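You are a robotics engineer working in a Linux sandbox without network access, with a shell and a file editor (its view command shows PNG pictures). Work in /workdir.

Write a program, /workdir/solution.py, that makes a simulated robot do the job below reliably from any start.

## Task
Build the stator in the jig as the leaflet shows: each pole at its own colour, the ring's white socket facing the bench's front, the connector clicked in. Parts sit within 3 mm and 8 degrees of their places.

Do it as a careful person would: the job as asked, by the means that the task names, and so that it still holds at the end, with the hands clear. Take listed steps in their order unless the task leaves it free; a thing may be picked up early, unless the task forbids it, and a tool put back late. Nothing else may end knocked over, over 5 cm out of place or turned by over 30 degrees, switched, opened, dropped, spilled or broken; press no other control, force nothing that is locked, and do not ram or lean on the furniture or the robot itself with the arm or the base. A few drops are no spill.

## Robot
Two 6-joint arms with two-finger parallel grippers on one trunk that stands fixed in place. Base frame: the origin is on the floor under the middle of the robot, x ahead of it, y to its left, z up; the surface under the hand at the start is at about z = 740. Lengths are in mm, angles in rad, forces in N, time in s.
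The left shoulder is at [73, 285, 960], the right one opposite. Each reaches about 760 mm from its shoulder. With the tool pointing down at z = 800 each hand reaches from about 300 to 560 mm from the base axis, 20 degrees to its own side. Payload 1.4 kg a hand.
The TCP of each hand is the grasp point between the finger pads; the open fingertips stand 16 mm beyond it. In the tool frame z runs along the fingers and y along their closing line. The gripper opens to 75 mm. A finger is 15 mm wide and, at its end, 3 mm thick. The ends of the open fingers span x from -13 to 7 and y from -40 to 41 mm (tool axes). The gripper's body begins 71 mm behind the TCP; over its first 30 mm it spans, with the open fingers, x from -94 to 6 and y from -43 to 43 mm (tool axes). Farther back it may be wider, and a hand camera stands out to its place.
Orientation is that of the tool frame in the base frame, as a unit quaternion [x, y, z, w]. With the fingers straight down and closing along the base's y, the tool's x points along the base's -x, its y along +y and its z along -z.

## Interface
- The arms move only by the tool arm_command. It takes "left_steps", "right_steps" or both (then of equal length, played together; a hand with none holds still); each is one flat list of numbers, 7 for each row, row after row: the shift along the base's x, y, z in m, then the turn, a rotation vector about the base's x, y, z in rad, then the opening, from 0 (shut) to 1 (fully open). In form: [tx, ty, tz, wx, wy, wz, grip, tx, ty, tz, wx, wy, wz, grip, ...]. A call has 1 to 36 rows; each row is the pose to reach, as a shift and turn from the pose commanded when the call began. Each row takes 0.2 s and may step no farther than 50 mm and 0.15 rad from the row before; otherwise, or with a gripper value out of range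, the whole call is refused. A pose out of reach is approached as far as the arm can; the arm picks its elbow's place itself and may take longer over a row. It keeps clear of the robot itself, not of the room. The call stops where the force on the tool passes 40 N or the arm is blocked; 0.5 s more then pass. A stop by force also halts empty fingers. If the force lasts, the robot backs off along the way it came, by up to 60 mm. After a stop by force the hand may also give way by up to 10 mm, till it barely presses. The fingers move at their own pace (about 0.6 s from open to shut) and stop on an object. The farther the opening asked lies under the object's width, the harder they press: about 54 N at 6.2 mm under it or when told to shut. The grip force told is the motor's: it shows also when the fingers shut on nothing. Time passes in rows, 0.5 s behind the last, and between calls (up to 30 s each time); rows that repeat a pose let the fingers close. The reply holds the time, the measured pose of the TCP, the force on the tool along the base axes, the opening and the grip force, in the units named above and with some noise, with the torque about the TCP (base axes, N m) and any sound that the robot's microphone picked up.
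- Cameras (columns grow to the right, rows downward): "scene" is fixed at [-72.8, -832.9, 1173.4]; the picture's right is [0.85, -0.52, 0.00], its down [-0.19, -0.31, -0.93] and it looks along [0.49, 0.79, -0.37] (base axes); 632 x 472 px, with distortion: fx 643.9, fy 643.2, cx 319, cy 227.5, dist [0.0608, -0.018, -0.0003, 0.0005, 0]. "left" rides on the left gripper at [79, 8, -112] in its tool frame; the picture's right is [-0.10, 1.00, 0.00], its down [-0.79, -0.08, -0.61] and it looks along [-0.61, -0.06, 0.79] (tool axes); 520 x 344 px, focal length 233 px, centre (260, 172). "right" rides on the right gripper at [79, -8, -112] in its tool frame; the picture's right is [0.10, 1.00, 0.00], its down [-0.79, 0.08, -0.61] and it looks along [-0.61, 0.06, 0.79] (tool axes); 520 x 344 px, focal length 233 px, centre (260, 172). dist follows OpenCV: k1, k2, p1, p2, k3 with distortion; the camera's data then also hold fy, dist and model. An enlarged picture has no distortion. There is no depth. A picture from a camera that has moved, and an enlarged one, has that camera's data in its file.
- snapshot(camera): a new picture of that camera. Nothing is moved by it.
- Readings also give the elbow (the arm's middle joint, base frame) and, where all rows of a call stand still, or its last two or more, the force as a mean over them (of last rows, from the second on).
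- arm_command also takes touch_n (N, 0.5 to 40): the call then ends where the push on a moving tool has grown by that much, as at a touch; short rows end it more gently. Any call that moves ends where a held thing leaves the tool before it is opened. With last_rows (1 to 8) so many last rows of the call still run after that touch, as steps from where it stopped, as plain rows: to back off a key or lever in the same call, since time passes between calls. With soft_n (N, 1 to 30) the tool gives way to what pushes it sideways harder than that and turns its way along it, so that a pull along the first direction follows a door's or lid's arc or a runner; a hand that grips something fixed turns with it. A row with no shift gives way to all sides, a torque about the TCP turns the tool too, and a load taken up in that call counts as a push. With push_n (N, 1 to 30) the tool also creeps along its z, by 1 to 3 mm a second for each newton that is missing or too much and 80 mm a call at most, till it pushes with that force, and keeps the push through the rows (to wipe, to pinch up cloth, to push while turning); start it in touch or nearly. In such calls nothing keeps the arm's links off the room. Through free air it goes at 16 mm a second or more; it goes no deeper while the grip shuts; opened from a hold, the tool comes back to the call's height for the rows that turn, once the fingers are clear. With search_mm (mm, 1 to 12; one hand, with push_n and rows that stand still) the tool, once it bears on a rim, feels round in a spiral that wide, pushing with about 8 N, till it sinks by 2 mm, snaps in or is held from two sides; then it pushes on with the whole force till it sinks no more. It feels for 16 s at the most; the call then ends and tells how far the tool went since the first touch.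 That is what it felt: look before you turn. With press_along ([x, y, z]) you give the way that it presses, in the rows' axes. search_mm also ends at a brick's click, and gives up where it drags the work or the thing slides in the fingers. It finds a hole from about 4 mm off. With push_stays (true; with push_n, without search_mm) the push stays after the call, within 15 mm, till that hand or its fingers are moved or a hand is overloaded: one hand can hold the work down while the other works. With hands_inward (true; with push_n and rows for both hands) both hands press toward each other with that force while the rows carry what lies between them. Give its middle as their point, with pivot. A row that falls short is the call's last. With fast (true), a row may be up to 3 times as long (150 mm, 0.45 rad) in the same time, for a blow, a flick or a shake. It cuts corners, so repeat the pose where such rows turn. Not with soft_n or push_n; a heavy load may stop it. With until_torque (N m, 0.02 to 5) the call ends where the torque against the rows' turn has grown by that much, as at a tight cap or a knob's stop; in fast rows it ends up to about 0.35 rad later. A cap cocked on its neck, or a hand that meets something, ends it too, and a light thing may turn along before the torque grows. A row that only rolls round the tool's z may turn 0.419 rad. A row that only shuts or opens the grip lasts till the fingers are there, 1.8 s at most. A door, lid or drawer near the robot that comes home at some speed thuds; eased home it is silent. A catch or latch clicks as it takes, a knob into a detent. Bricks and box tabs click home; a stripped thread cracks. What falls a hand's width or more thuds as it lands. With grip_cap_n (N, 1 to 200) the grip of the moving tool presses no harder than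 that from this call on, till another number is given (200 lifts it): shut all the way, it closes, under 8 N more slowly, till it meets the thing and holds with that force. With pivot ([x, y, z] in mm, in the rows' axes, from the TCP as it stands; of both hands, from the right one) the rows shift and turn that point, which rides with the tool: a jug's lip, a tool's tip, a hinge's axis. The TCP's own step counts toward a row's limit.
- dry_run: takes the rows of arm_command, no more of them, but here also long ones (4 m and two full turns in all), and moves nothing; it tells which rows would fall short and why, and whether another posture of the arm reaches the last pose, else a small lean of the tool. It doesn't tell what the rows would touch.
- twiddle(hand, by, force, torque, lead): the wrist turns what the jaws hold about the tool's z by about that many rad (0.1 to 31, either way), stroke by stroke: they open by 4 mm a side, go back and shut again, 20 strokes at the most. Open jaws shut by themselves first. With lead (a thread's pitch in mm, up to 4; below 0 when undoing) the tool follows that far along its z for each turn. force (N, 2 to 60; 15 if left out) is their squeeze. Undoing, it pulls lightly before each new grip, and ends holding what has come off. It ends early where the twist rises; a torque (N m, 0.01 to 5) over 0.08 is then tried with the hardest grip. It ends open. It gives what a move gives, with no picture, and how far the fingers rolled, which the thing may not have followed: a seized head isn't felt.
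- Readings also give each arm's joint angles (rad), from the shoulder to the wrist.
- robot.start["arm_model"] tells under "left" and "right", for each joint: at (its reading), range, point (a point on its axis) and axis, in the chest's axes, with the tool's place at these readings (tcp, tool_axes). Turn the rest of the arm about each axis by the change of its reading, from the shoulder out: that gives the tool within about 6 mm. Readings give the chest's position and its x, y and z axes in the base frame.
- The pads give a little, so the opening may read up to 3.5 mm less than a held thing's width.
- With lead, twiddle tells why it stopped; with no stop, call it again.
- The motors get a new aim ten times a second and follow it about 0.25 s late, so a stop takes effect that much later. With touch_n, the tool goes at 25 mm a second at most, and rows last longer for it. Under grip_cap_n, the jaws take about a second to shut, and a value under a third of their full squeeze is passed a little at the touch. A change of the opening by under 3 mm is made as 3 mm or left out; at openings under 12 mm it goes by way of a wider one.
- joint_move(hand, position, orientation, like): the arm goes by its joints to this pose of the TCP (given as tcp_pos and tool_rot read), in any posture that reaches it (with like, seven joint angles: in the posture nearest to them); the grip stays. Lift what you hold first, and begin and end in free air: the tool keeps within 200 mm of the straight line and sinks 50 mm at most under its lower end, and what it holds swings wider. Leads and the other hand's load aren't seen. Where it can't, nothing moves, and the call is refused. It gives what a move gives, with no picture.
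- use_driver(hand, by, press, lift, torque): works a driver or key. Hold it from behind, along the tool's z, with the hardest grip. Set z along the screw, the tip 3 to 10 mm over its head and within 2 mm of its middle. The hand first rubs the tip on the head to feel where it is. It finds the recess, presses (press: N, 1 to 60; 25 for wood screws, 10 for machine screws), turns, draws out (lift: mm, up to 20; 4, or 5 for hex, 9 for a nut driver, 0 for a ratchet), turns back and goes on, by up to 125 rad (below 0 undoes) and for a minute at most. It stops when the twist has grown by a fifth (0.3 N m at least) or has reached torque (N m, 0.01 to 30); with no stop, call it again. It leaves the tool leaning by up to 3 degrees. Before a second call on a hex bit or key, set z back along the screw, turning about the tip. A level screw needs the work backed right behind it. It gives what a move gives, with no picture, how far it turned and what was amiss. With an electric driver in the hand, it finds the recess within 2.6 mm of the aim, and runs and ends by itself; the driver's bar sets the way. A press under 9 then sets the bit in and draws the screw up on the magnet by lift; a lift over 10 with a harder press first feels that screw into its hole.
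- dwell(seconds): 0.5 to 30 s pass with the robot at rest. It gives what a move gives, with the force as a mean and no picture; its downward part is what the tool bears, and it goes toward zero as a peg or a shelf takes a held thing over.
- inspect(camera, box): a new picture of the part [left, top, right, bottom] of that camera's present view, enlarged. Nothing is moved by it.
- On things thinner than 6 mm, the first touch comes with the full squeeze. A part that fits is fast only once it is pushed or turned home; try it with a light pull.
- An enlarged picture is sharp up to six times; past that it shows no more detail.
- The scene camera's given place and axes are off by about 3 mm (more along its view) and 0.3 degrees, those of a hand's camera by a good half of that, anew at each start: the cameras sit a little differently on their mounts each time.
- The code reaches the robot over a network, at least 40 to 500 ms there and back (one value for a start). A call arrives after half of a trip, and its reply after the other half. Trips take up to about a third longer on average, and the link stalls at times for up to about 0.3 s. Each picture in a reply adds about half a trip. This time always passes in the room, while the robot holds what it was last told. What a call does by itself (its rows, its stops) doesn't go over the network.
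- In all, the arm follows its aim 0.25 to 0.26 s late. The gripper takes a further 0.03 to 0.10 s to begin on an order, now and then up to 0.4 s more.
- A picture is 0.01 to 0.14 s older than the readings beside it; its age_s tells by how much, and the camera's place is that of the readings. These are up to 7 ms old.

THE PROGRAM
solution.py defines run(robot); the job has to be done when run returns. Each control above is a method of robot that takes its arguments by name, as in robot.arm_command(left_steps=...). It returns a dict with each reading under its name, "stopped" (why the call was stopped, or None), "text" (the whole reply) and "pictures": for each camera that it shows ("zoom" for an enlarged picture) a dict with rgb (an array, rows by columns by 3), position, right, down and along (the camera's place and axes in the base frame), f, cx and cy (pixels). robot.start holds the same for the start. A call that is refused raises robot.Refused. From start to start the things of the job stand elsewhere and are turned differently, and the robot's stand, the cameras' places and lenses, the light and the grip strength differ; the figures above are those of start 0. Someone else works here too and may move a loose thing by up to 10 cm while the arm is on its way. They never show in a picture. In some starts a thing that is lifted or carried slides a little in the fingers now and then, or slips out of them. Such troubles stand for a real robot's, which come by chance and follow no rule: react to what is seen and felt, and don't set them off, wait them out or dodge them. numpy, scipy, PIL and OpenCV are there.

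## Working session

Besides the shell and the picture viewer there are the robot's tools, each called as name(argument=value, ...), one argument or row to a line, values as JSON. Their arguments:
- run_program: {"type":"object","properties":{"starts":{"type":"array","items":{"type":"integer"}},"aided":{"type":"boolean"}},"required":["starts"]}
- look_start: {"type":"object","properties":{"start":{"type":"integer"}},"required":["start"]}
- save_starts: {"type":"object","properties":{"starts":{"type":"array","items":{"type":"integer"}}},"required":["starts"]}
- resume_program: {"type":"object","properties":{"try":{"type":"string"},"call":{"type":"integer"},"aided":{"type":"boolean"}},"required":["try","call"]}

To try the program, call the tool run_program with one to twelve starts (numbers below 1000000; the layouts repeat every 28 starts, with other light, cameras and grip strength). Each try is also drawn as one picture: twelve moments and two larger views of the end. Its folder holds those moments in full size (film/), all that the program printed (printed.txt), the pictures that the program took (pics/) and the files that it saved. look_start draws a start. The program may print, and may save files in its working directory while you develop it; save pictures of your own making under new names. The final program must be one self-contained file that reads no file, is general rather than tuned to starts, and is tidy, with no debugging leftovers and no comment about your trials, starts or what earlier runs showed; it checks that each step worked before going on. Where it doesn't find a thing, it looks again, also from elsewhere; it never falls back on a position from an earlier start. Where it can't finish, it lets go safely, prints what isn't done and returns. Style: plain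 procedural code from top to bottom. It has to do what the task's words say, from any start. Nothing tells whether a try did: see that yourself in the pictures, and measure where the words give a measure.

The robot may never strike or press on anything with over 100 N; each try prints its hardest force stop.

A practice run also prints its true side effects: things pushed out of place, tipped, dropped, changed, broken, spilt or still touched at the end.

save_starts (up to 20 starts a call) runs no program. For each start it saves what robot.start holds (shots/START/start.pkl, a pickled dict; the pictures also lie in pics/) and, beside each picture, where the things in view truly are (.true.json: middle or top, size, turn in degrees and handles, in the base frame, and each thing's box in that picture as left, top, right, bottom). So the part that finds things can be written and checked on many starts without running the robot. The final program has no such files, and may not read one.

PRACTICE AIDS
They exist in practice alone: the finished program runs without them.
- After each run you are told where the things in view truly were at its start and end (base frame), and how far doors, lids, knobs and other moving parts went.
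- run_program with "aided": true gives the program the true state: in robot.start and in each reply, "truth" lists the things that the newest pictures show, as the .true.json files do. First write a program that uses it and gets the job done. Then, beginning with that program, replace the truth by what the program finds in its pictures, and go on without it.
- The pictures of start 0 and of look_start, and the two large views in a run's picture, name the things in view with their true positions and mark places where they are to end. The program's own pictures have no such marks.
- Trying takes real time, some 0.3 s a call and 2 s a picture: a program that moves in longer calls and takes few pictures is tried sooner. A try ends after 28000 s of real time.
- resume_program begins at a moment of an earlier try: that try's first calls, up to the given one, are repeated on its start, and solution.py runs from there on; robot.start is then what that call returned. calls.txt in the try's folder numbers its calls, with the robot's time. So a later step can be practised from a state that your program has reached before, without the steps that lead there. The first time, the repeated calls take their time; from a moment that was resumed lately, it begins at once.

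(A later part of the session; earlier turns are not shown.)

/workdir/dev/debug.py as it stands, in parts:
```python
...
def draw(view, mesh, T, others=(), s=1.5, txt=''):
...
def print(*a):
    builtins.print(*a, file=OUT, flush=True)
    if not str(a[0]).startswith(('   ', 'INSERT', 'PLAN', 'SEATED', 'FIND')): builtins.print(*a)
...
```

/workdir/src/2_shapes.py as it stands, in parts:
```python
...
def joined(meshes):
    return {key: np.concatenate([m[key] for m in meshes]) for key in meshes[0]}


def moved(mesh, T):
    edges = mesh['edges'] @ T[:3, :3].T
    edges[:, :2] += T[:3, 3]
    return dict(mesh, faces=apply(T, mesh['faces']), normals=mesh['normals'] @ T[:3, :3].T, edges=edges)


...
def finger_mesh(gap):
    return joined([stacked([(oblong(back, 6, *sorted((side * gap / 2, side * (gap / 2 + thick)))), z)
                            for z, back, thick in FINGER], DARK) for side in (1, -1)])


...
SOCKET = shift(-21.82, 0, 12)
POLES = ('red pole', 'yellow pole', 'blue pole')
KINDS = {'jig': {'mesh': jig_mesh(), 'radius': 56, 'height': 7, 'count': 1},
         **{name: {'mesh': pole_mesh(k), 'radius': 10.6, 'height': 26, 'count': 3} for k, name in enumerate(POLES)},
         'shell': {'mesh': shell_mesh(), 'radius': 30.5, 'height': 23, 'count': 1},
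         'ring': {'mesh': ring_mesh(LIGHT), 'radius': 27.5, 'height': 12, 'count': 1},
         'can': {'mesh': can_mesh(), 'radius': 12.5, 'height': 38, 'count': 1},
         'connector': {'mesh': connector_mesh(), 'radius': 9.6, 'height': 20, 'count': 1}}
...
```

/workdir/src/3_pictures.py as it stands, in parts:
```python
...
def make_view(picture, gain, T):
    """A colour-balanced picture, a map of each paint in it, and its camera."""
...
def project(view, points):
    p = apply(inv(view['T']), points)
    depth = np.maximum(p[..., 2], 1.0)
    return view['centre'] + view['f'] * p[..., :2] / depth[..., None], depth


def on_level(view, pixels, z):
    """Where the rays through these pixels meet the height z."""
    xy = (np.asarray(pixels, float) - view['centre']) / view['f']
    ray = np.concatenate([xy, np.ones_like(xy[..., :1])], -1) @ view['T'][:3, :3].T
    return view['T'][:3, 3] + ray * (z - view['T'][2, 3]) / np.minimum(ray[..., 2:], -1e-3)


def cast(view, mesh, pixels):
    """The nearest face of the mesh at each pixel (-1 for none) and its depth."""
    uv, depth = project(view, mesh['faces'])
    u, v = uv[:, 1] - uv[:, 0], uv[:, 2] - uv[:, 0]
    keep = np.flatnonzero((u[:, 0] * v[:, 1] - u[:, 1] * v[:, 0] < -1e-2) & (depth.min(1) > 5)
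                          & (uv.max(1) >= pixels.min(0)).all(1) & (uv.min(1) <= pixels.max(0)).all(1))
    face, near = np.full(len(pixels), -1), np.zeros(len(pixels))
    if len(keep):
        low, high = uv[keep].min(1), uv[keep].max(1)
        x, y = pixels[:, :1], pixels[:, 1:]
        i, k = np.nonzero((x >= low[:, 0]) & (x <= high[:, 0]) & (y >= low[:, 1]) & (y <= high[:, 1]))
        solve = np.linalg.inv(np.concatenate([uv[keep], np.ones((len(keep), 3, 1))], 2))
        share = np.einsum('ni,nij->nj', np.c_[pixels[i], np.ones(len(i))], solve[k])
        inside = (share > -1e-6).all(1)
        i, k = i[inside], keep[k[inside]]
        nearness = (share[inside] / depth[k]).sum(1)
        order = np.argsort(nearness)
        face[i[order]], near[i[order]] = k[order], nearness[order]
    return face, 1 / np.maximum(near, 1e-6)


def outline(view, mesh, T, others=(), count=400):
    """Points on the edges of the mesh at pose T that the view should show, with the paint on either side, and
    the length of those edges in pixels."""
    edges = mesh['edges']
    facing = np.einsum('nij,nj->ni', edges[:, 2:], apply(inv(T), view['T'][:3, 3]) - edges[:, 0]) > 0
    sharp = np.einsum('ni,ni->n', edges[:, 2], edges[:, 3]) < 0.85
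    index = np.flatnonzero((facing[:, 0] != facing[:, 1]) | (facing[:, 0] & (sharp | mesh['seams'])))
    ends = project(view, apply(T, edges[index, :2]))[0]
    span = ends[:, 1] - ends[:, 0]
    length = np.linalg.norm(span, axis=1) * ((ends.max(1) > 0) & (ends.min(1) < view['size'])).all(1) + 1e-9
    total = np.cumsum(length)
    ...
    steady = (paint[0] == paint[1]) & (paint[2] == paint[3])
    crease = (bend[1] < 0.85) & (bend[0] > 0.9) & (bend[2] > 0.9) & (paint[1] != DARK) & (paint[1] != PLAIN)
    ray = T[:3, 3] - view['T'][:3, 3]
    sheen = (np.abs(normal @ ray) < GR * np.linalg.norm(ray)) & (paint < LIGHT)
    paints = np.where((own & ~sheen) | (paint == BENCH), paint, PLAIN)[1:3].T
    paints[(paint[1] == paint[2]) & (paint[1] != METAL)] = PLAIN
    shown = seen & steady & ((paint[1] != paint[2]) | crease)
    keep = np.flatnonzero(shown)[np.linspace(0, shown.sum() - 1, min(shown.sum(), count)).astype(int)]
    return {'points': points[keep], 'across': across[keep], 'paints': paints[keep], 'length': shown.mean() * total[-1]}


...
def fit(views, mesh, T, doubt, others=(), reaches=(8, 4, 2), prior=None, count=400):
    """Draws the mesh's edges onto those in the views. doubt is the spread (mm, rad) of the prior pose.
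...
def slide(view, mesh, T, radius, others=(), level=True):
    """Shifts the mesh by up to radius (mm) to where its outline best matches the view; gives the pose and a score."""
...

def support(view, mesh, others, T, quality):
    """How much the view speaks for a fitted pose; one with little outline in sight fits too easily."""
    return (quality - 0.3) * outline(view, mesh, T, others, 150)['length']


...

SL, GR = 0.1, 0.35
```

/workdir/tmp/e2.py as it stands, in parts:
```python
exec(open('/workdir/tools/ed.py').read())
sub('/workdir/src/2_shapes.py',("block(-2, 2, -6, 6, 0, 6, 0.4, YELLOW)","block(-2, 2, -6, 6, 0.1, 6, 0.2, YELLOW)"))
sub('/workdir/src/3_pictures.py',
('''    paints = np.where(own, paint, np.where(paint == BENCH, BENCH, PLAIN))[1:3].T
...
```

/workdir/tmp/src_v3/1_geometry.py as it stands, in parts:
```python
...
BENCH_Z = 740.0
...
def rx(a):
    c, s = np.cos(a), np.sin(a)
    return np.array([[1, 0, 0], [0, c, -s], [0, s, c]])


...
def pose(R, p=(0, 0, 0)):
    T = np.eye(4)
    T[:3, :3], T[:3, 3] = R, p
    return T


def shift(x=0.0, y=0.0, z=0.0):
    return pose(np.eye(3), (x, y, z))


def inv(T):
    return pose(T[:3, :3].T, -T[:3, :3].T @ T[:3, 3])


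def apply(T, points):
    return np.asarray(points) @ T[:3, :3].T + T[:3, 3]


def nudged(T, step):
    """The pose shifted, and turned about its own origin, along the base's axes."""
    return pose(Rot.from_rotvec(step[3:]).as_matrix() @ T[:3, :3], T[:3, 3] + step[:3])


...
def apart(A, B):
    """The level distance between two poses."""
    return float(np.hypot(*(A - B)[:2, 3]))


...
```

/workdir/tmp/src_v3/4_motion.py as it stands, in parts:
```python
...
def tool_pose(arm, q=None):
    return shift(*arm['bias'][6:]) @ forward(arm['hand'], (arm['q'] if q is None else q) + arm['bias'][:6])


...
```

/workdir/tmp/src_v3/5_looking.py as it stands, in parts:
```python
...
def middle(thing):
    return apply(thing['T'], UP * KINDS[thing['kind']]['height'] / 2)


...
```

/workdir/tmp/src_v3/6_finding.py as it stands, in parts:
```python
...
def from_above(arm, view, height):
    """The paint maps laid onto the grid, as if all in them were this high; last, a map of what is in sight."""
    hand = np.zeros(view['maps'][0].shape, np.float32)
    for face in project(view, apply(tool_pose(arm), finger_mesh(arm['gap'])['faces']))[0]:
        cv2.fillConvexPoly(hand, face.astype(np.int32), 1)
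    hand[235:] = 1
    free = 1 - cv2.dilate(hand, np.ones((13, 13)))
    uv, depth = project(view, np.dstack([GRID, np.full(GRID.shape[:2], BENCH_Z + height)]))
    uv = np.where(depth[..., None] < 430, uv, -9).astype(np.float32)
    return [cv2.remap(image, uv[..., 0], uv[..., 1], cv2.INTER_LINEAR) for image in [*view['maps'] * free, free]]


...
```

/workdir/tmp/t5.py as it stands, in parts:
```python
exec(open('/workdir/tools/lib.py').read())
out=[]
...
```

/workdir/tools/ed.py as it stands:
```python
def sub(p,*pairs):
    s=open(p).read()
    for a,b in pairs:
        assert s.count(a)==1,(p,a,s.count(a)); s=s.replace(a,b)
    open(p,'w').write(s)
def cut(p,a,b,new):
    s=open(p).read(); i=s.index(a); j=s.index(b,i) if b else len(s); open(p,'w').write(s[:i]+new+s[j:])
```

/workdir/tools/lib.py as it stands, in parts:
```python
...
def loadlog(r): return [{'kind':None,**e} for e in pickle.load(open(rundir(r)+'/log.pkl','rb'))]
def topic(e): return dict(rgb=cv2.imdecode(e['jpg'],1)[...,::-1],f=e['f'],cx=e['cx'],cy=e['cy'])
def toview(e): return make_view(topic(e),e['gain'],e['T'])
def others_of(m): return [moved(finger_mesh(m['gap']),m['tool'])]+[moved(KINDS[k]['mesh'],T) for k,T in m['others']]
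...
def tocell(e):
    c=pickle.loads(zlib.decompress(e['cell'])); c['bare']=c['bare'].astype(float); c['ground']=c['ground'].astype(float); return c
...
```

View /workdir/tmp/a.png

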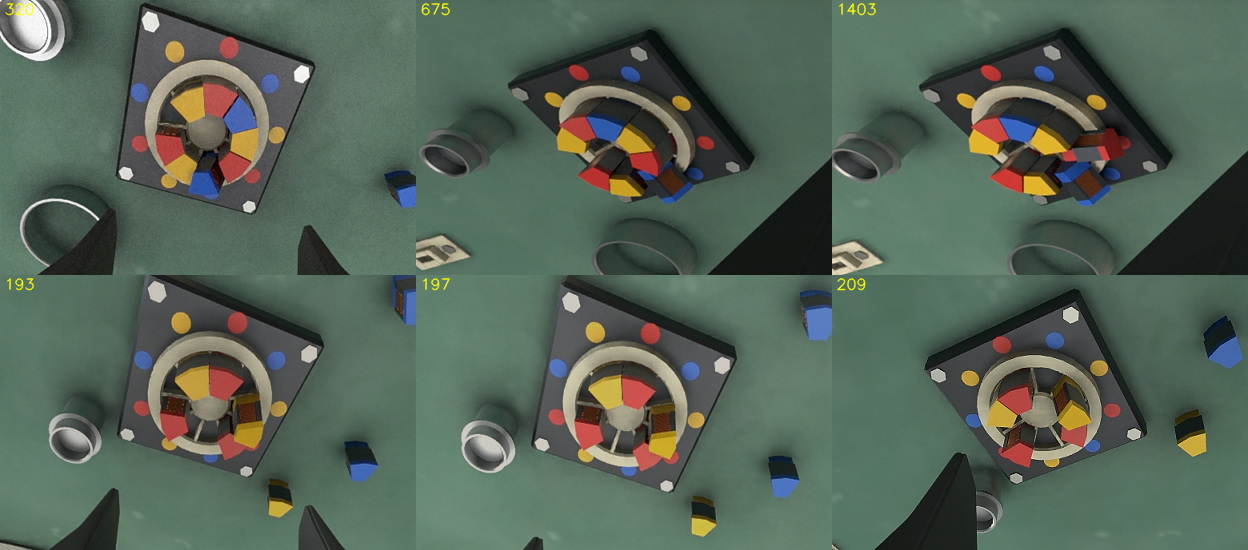

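```bash
cd /workdir && cat > tmp/e3.py <<'E'
exec(open('/workdir/tools/ed.py').read())
sub('/workdir/src/3_pictures.py',
('''def cast(view''','''def silhouette(view, faces, border):
    """A mask of the pixels that these faces cover, widened by the border."""
    mask = np.zeros(view['maps'][0].shape, np.float32)
    for face in project(view, faces)[0]:
        cv2.fillConvexPoly(mask, face.astype(np.int32), 1)
    return cv2.dilate(mask, np.ones((2 * border + 1,) * 2))


def cast(view'''),
('''def support(''','''def wriggle(view, mesh, T, others):
    """Turns the mesh and changes its distance step by step, as far as that makes its outline match the view better."""
    centre, best = shift(*mesh['faces'].mean((0, 1))), slide(view, mesh, T, 3, others, False)
    for size in (0.25, 0.25, 0.12, 0.12, 0.06):
        T = best[0] @ centre
        steps = np.vstack([np.eye(6)[3:], np.r_[(T - view['T'])[:3, 3] / 6, 0, 0, 0]]) * size
        tries = [slide(view, mesh, nudged(T, step) @ inv(centre), 3, others, False) for step in (*steps, *-steps)]
        best = max([best] + tries, key=lambda slid: slid[1])
    return best[0]


def support('''),
('''SL, GR =''','''def askew_fit(view, mesh, guesses, others):
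    """The best pose of the mesh and how well it fits, where the guesses may be far off in every way."""
    slid = sorted((slide(view, mesh, guess, 16, others, False) for guess in guesses), key=lambda s: -s[1])
    starts = [wriggle(view, mesh, T, others) for T, _ in slid[:12]]
    fits = [fit([view], mesh, T, [5, 5, 5, 0.15, 0.15, 0.15], others, (9, 7, 5, 3, 2, 2)) for T in starts]
    return max(fits, key=lambda found: support(view, mesh, others, *found))


SL, GR ='''))
sub('/workdir/src/6_finding.py',
('''    hand = np.zeros(view['maps'][0].shape, np.float32)
    for face in project(view, apply(tool_pose(arm), finger_mesh(arm['gap'])['faces']))[0]:
        cv2.fillConvexPoly(hand, face.astype(np.int32), 1)
    hand[235:] = 1
    free = 1 - cv2.dilate(hand, np.ones((13, 13)))
''','''    free = 1 - silhouette(view, apply(tool_pose(arm), finger_mesh(arm['gap'])['faces']), 6)
    free[229:] = 0
'''))
E
python3 tmp/e3.py; cat > tmp/t6.py <<'E'
exec(open('/workdir/tools/lib.py').read())
def stray_place(things, view, paint):
    meshes=[moved(KINDS[k]['mesh'],T) for k,T in things]; known=joined(meshes)
    stray=view['maps'][paint]*(1-silhouette(view,known['faces'][known['paints']==paint],3))
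    stray=cv2.GaussianBlur(stray,(0,0),9); y,x=np.unravel_index(np.argmax(stray),stray.shape)
    return on_level(view,(x,y),BENCH_Z+32),stray.max()
def zoomed(e,place,radius):
    v=toview(e); at,d=project(v,place); s=172/(radius*v['f']/d)
    M=np.array([[s,0,259.5-s*at[0]],[0,s,171.5-s*at[1]]]); rgb=cv2.warpAffine(np.ascontiguousarray(topic(e)['rgb']),M,(520,344),flags=cv2.INTER_CUBIC,borderMode=cv2.BORDER_REPLICATE)
    c=M@np.r_[v['centre'],1]+0.5
    return make_view(dict(rgb=rgb,f=v['f']*s,cx=c[0],cy=c[1]),e['gain'],e['T'])
ims=[]
for r,n,kind in (('023_1',320,'blue pole'),('023_1',675,'blue pole'),('023_1',1403,'red pole'),('023_12',193,'yellow pole'),('023_12',197,'yellow pole'),('023_12',209,'yellow pole')):
    L=loadlog(r); P={e['n']:e for e in L if e['kind']=='pic'}; m=[e for e in L if e['kind']=='measure' and e['n']==n][0]
    S=[e for e in L if e['kind']=='state' and e['call']<=P[n]['call']]; cell=tocell(S[-1]); J=cell['jig']['T']
    e=dict(P[n],T=J@inv(m['T'])@P[n]['T'])
    things=[(t['kind'],t['T']) for t in cell['things'] if t['kind']=='jig' or t['seat'] is not None or (apart(t['T'],J)>60 and apart(t['T'],J)<150)]
    place,sc=stray_place(things,toview(e),POLES.index(kind)); v=zoomed(e,place,36)
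    if n==1403: things=[(k,T) for k,T in things if not (k=='red pole' and np.linalg.norm(T[:2,3]-place[:2])<30)]
    o=[moved(KINDS[k]['mesh'],T) for k,T in things]; mesh=KINDS[kind]['mesh']; t=time.time()
    g=[pose(R,place)@shift(z=-13) for R in Rot.random(500,random_state=0).as_matrix()]
    T,q=askew_fit(v,mesh,g,o)
    print(r,n,round(sc,2),round(q,2),apply(inv(J)@T,[0,0,0]),(inv(J)@T)[:3,2],round(time.time()-t))
    ims.append(draw(v,mesh,T,o,0.85,f'{n} {q:.2f}'))
pgrid(ims,3,'/workdir/tmp/a.png')
E
python3 tmp/t6.py
```

```text
023_1 320 0.62 0.81 [18.5   9.09  5.1 ] [ 0.18 -0.2   0.96] 9
023_1 675 0.37 0.7 [16.87  5.49 12.94] [1.   0.05 0.04] 8
023_1 1403 0.62 0.45 [ 3.31 31.37 26.52] [0.2  0.98 0.06] 10
023_12 193 0.84 0.56 [-2.04 22.95 32.59] [-0.06 -0.05 -1.  ] 9
023_12 197 0.85 0.85 [-6.76 20.24  5.47] [0.23 0.13 0.97] 9
023_12 209 0.86 0.7 [-1.87 19.11 -1.16] [0.18 0.11 0.98] 10
```

View /workdir/tmp/a.png

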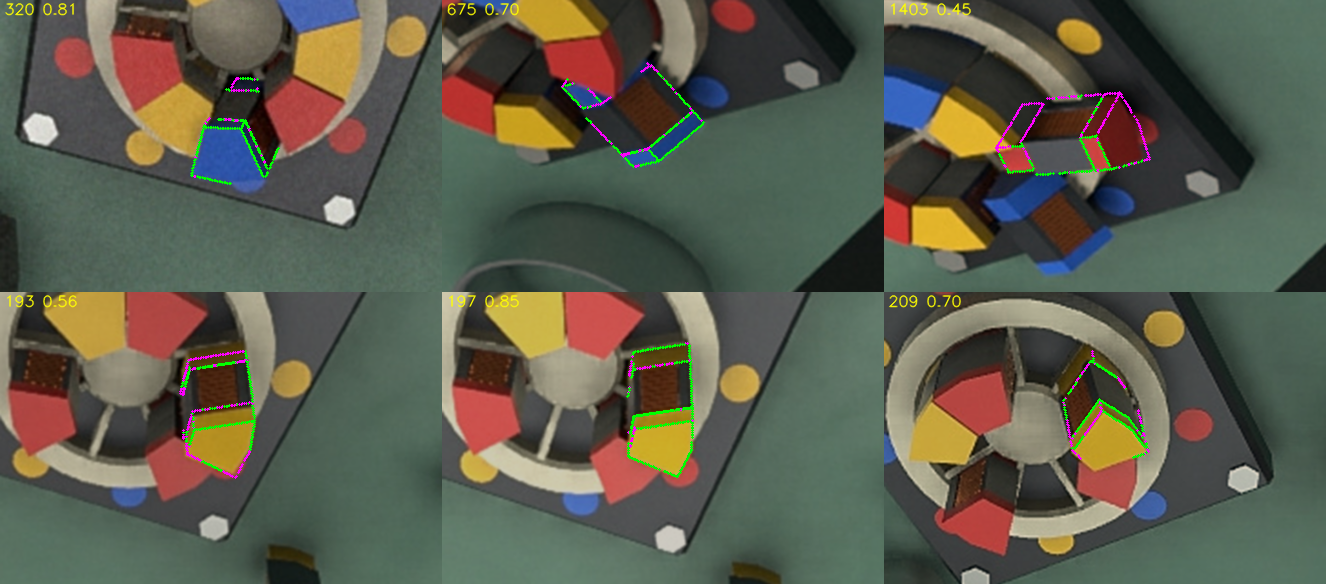

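```bash
cd /workdir && grep -h 'identify' runs/023_start*/full.txt | grep -v 'identify jig' | grep -c False; grep -h 'identify' runs/023_start*/full.txt | grep -v 'identify jig' | grep False | cut -c1-120 | head -12; grep 'identify conn' runs/023_start*/full.txt | cut -c10-130 | head -20
```

```text
52
    #17 identify can [ 656. -220.  773.] False [0.17 0.3 ]
    #18 identify can [592.  16. 773.] False [0.14 0.23]
    #23 identify can [ 464. -344.  773.] False [0.29 0.23]
    #24 identify can [588.  20. 773.] False [0.14 0.38]
    #28 identify can [140. -68. 773.] False [0.03 0.08]
    #672 identify can [138. -66. 773.] False [0.01 0.07]
    #1400 identify can [136. -70. 773.] False [0.02 0.07]
    #1401 identify can [ 334. -340.  773.] False [0.35 0.41]
    #1404 identify can [ 468. -330.  773.] False [0.25 0.21]
    #1405 identify can [628.  54. 773.] False [0.11 0.18]
    #1409 identify can [600.  40. 773.] False [0.15 0.32]
    #1410 identify can [700.  72. 773.] False [0.01 0.09]
start1/full.txt:    #25 identify connector [ 404. -328.  752.] True [0.29 0.86 0.41]
start1/full.txt:    #676 identify connector [ 406. -324.  752.] True [0.24 0.97 0.37]
start1/full.txt:    #1406 identify connector [ 408. -318.  752.] True [0.31 0.97 0.63]
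start10/full.txt:    #19 identify connector [ 512. -340.  752.] True [0.27 0.87 0.31]
start10/full.txt:    #185 identify connector [ 512. -342.  752.] True [0.47 0.89 0.35]
start12/full.txt:    #19 identify connector [ 528. -290.  752.] True [0.24 0.66 0.32]
start2/full.txt:    #17 identify connector [ 592. -212.  752.] True [0.32 0.84 0.4 ]
start4/full.txt:    #17 identify connector [ 516. -216.  752.] True [0.88 0.33 0.67]
start4/full.txt:    #169 identify connector [ 514. -214.  752.] True [0.88 0.41 0.72]
start4/full.txt:    #203 identify connector [ 516. -214.  752.] True [0.89 0.38 0.73]
start4/full.txt:    #237 identify connector [ 514. -212.  752.] True [0.89 0.4  0.71]
start4/full.txt:    #272 identify connector [ 514. -212.  752.] True [0.89 0.39 0.69]
start7/full.txt:    #22 identify connector [ 544. -220.  752.] True [0.94 0.47 0.72]
start7/full.txt:    #103 identify connector [ 544. -224.  752.] True [0.86 0.34 0.65]
start7/full.txt:    #143 identify connector [ 544. -224.  752.] True [0.85 0.36 0.7 ]
```

```bash
cd /workdir && cat > tmp/t7.py <<'E'
exec(open('/workdir/tools/lib.py').read())
ims=[]
for r,n in (('023_12',19),('023_7',22)):
    L=loadlog(r); P={e['n']:e for e in L if e['kind']=='pic'}; m=[e for e in L if e['kind']=='measure' and e['n']==n][0]
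    v=toview(P[n]); mesh=KINDS['connector']['mesh']; o=others_of(m)
    T,q=askew_fit(v,mesh,[m['T']],o); print(m['q'],q,middle({'kind':'connector','T':T}),T[2,:3])
    ims.append(draw(v,mesh,T,o,1.2))
pgrid(ims,2,'/workdir/tmp/a.png')
E
python3 tmp/t7.py; python3 - <<'E'
import json,glob
for s in (12,7):
    for f in glob.glob(f'/workdir/shots/{s}/pics/*scene*.true.json'):
        d=json.load(open(f)); d=d if isinstance(d,list) else d.get('things',d)
        for t in d:
            if 'conn' in str(t.get('name','')) or 'hold' in str(t.get('name','')): print(s,t)
E
```

```text
0.6625 0.65 [ 524.77 -283.12  762.38] [1.   0.01 0.01]
0.9380165289256198 0.9333333333333333 [ 544.   -219.54  749.98] [ 0. -0.  1.]
12 {'name': 'phase connector', 'centre': [529.0, -299.0, 747.0], 'size': [17.0, 9.0, 20.0], 'yaw': -116.0, 'tilt': 100, 'foot_top_z': [740.0, 754.0], 'box': [444, 358, 459, 371]}
7 {'name': 'phase connector', 'centre': [545.0, -225.0, 754.0], 'size': [17.0, 9.0, 20.0], 'yaw': -90.0, 'tilt': 0, 'foot_top_z': [744.0, 764.0], 'box': [372, 160, 381, 172]}
```

View /workdir/tmp/a.png

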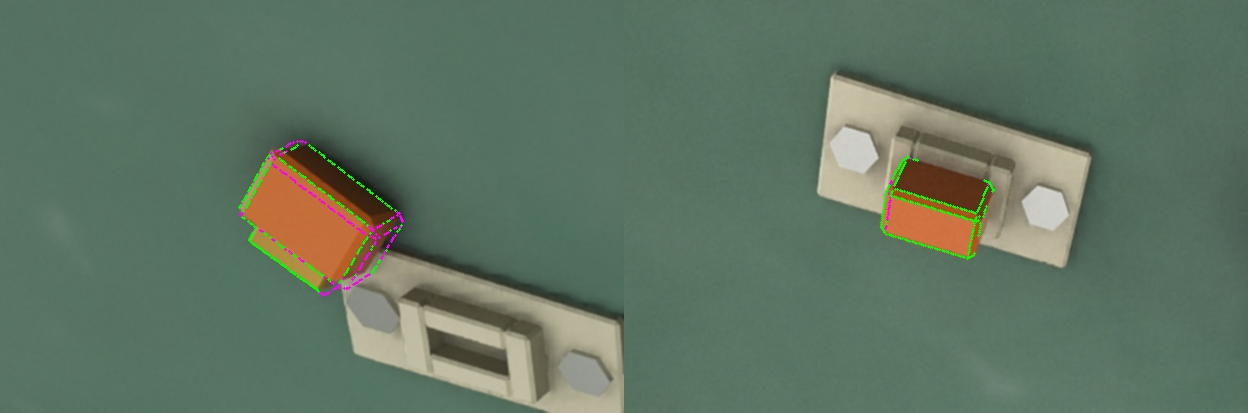

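```bash
cd /workdir && cat > tmp/e4.py <<'E'
exec(open('/workdir/tools/ed.py').read())
p='/workdir/src/3_pictures.py'
sub(p,("the length of those edges in pixels.","the length of those edges as seen."),
("    return {'points': points[keep], 'across': across[keep], 'paints': paints[keep], 'length': shown.mean() * total[-1]}",
"""    return {'points': points[keep], 'across': across[keep], 'paints': paints[keep],
            'length': (shown * depth).mean() * total[-1] / view['f']}"""))
cut(p,'def askew_fit',None,'''def askew_fit(view, mesh, place, others, steepest):
    """The best pose of the mesh near the place, tilted by up to this angle, and how well it fits."""
    half = shift(z=mesh['faces'][..., 2].max() / 2)
    turns = [R for R in Rot.random(800, random_state=0).as_matrix() if R[2, 2] > np.cos(steepest)]
    slid = sorted((slide(view, mesh, pose(R, place) @ inv(half), 16, others, False) for R in turns), key=lambda s: -s[1])
    starts = [wriggle(view, mesh, T, others) for T, _ in slid[:12]]
    starts += [T @ half @ pose(rx(np.pi)) @ inv(half) for T in starts if -T[2, 2] > np.cos(steepest)]
    fits = [fit([view], mesh, T, [5, 5, 5, 0.15, 0.15, 0.15], others, (9, 7, 5, 4, 3, 2, 2)) for T in starts]
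    return max(fits, key=lambda found: support(view, mesh, others, *found))


''')
sub(p,("- SL)","- 0.1)"),("< GR *","< 0.35 *"))
sub('/workdir/tmp/t6.py',("askew_fit(v,mesh,g,o)","askew_fit(v,mesh,place,o,2.0)"))
sub('/workdir/tmp/t7.py',("askew_fit(v,mesh,[m['T']],o)","askew_fit(v,mesh,m['place'],o,2.0)"))
E
python3 tmp/e4.py; (python3 tmp/t7.py > tmp/o7.txt &) ; python3 tmp/t6.py; cat tmp/o7.txt
```

```text
023_1 320 0.62 0.81 [18.4   9.13  5.33] [ 0.18 -0.2   0.96] 10
023_1 675 0.37 0.69 [16.85  5.53 12.97] [1.   0.05 0.04] 9
023_1 1403 0.62 0.46 [ 3.24 31.56 26.71] [0.2  0.98 0.06] 10
023_12 193 0.84 0.88 [-6.24 20.25  4.53] [0.22 0.14 0.97] 9
023_12 197 0.85 0.84 [-6.75 20.21  5.47] [0.23 0.13 0.97] 10
023_12 209 0.86 0.88 [-5.24 19.85  3.41] [0.21 0.13 0.97] 12
0.6625 0.9375 [ 534.71 -293.84  746.16] [-0.99 -0.08 -0.15]
0.9380165289256198 0.9382716049382716 [ 541.97 -218.92  754.  ] [0. 0. 1.]
```

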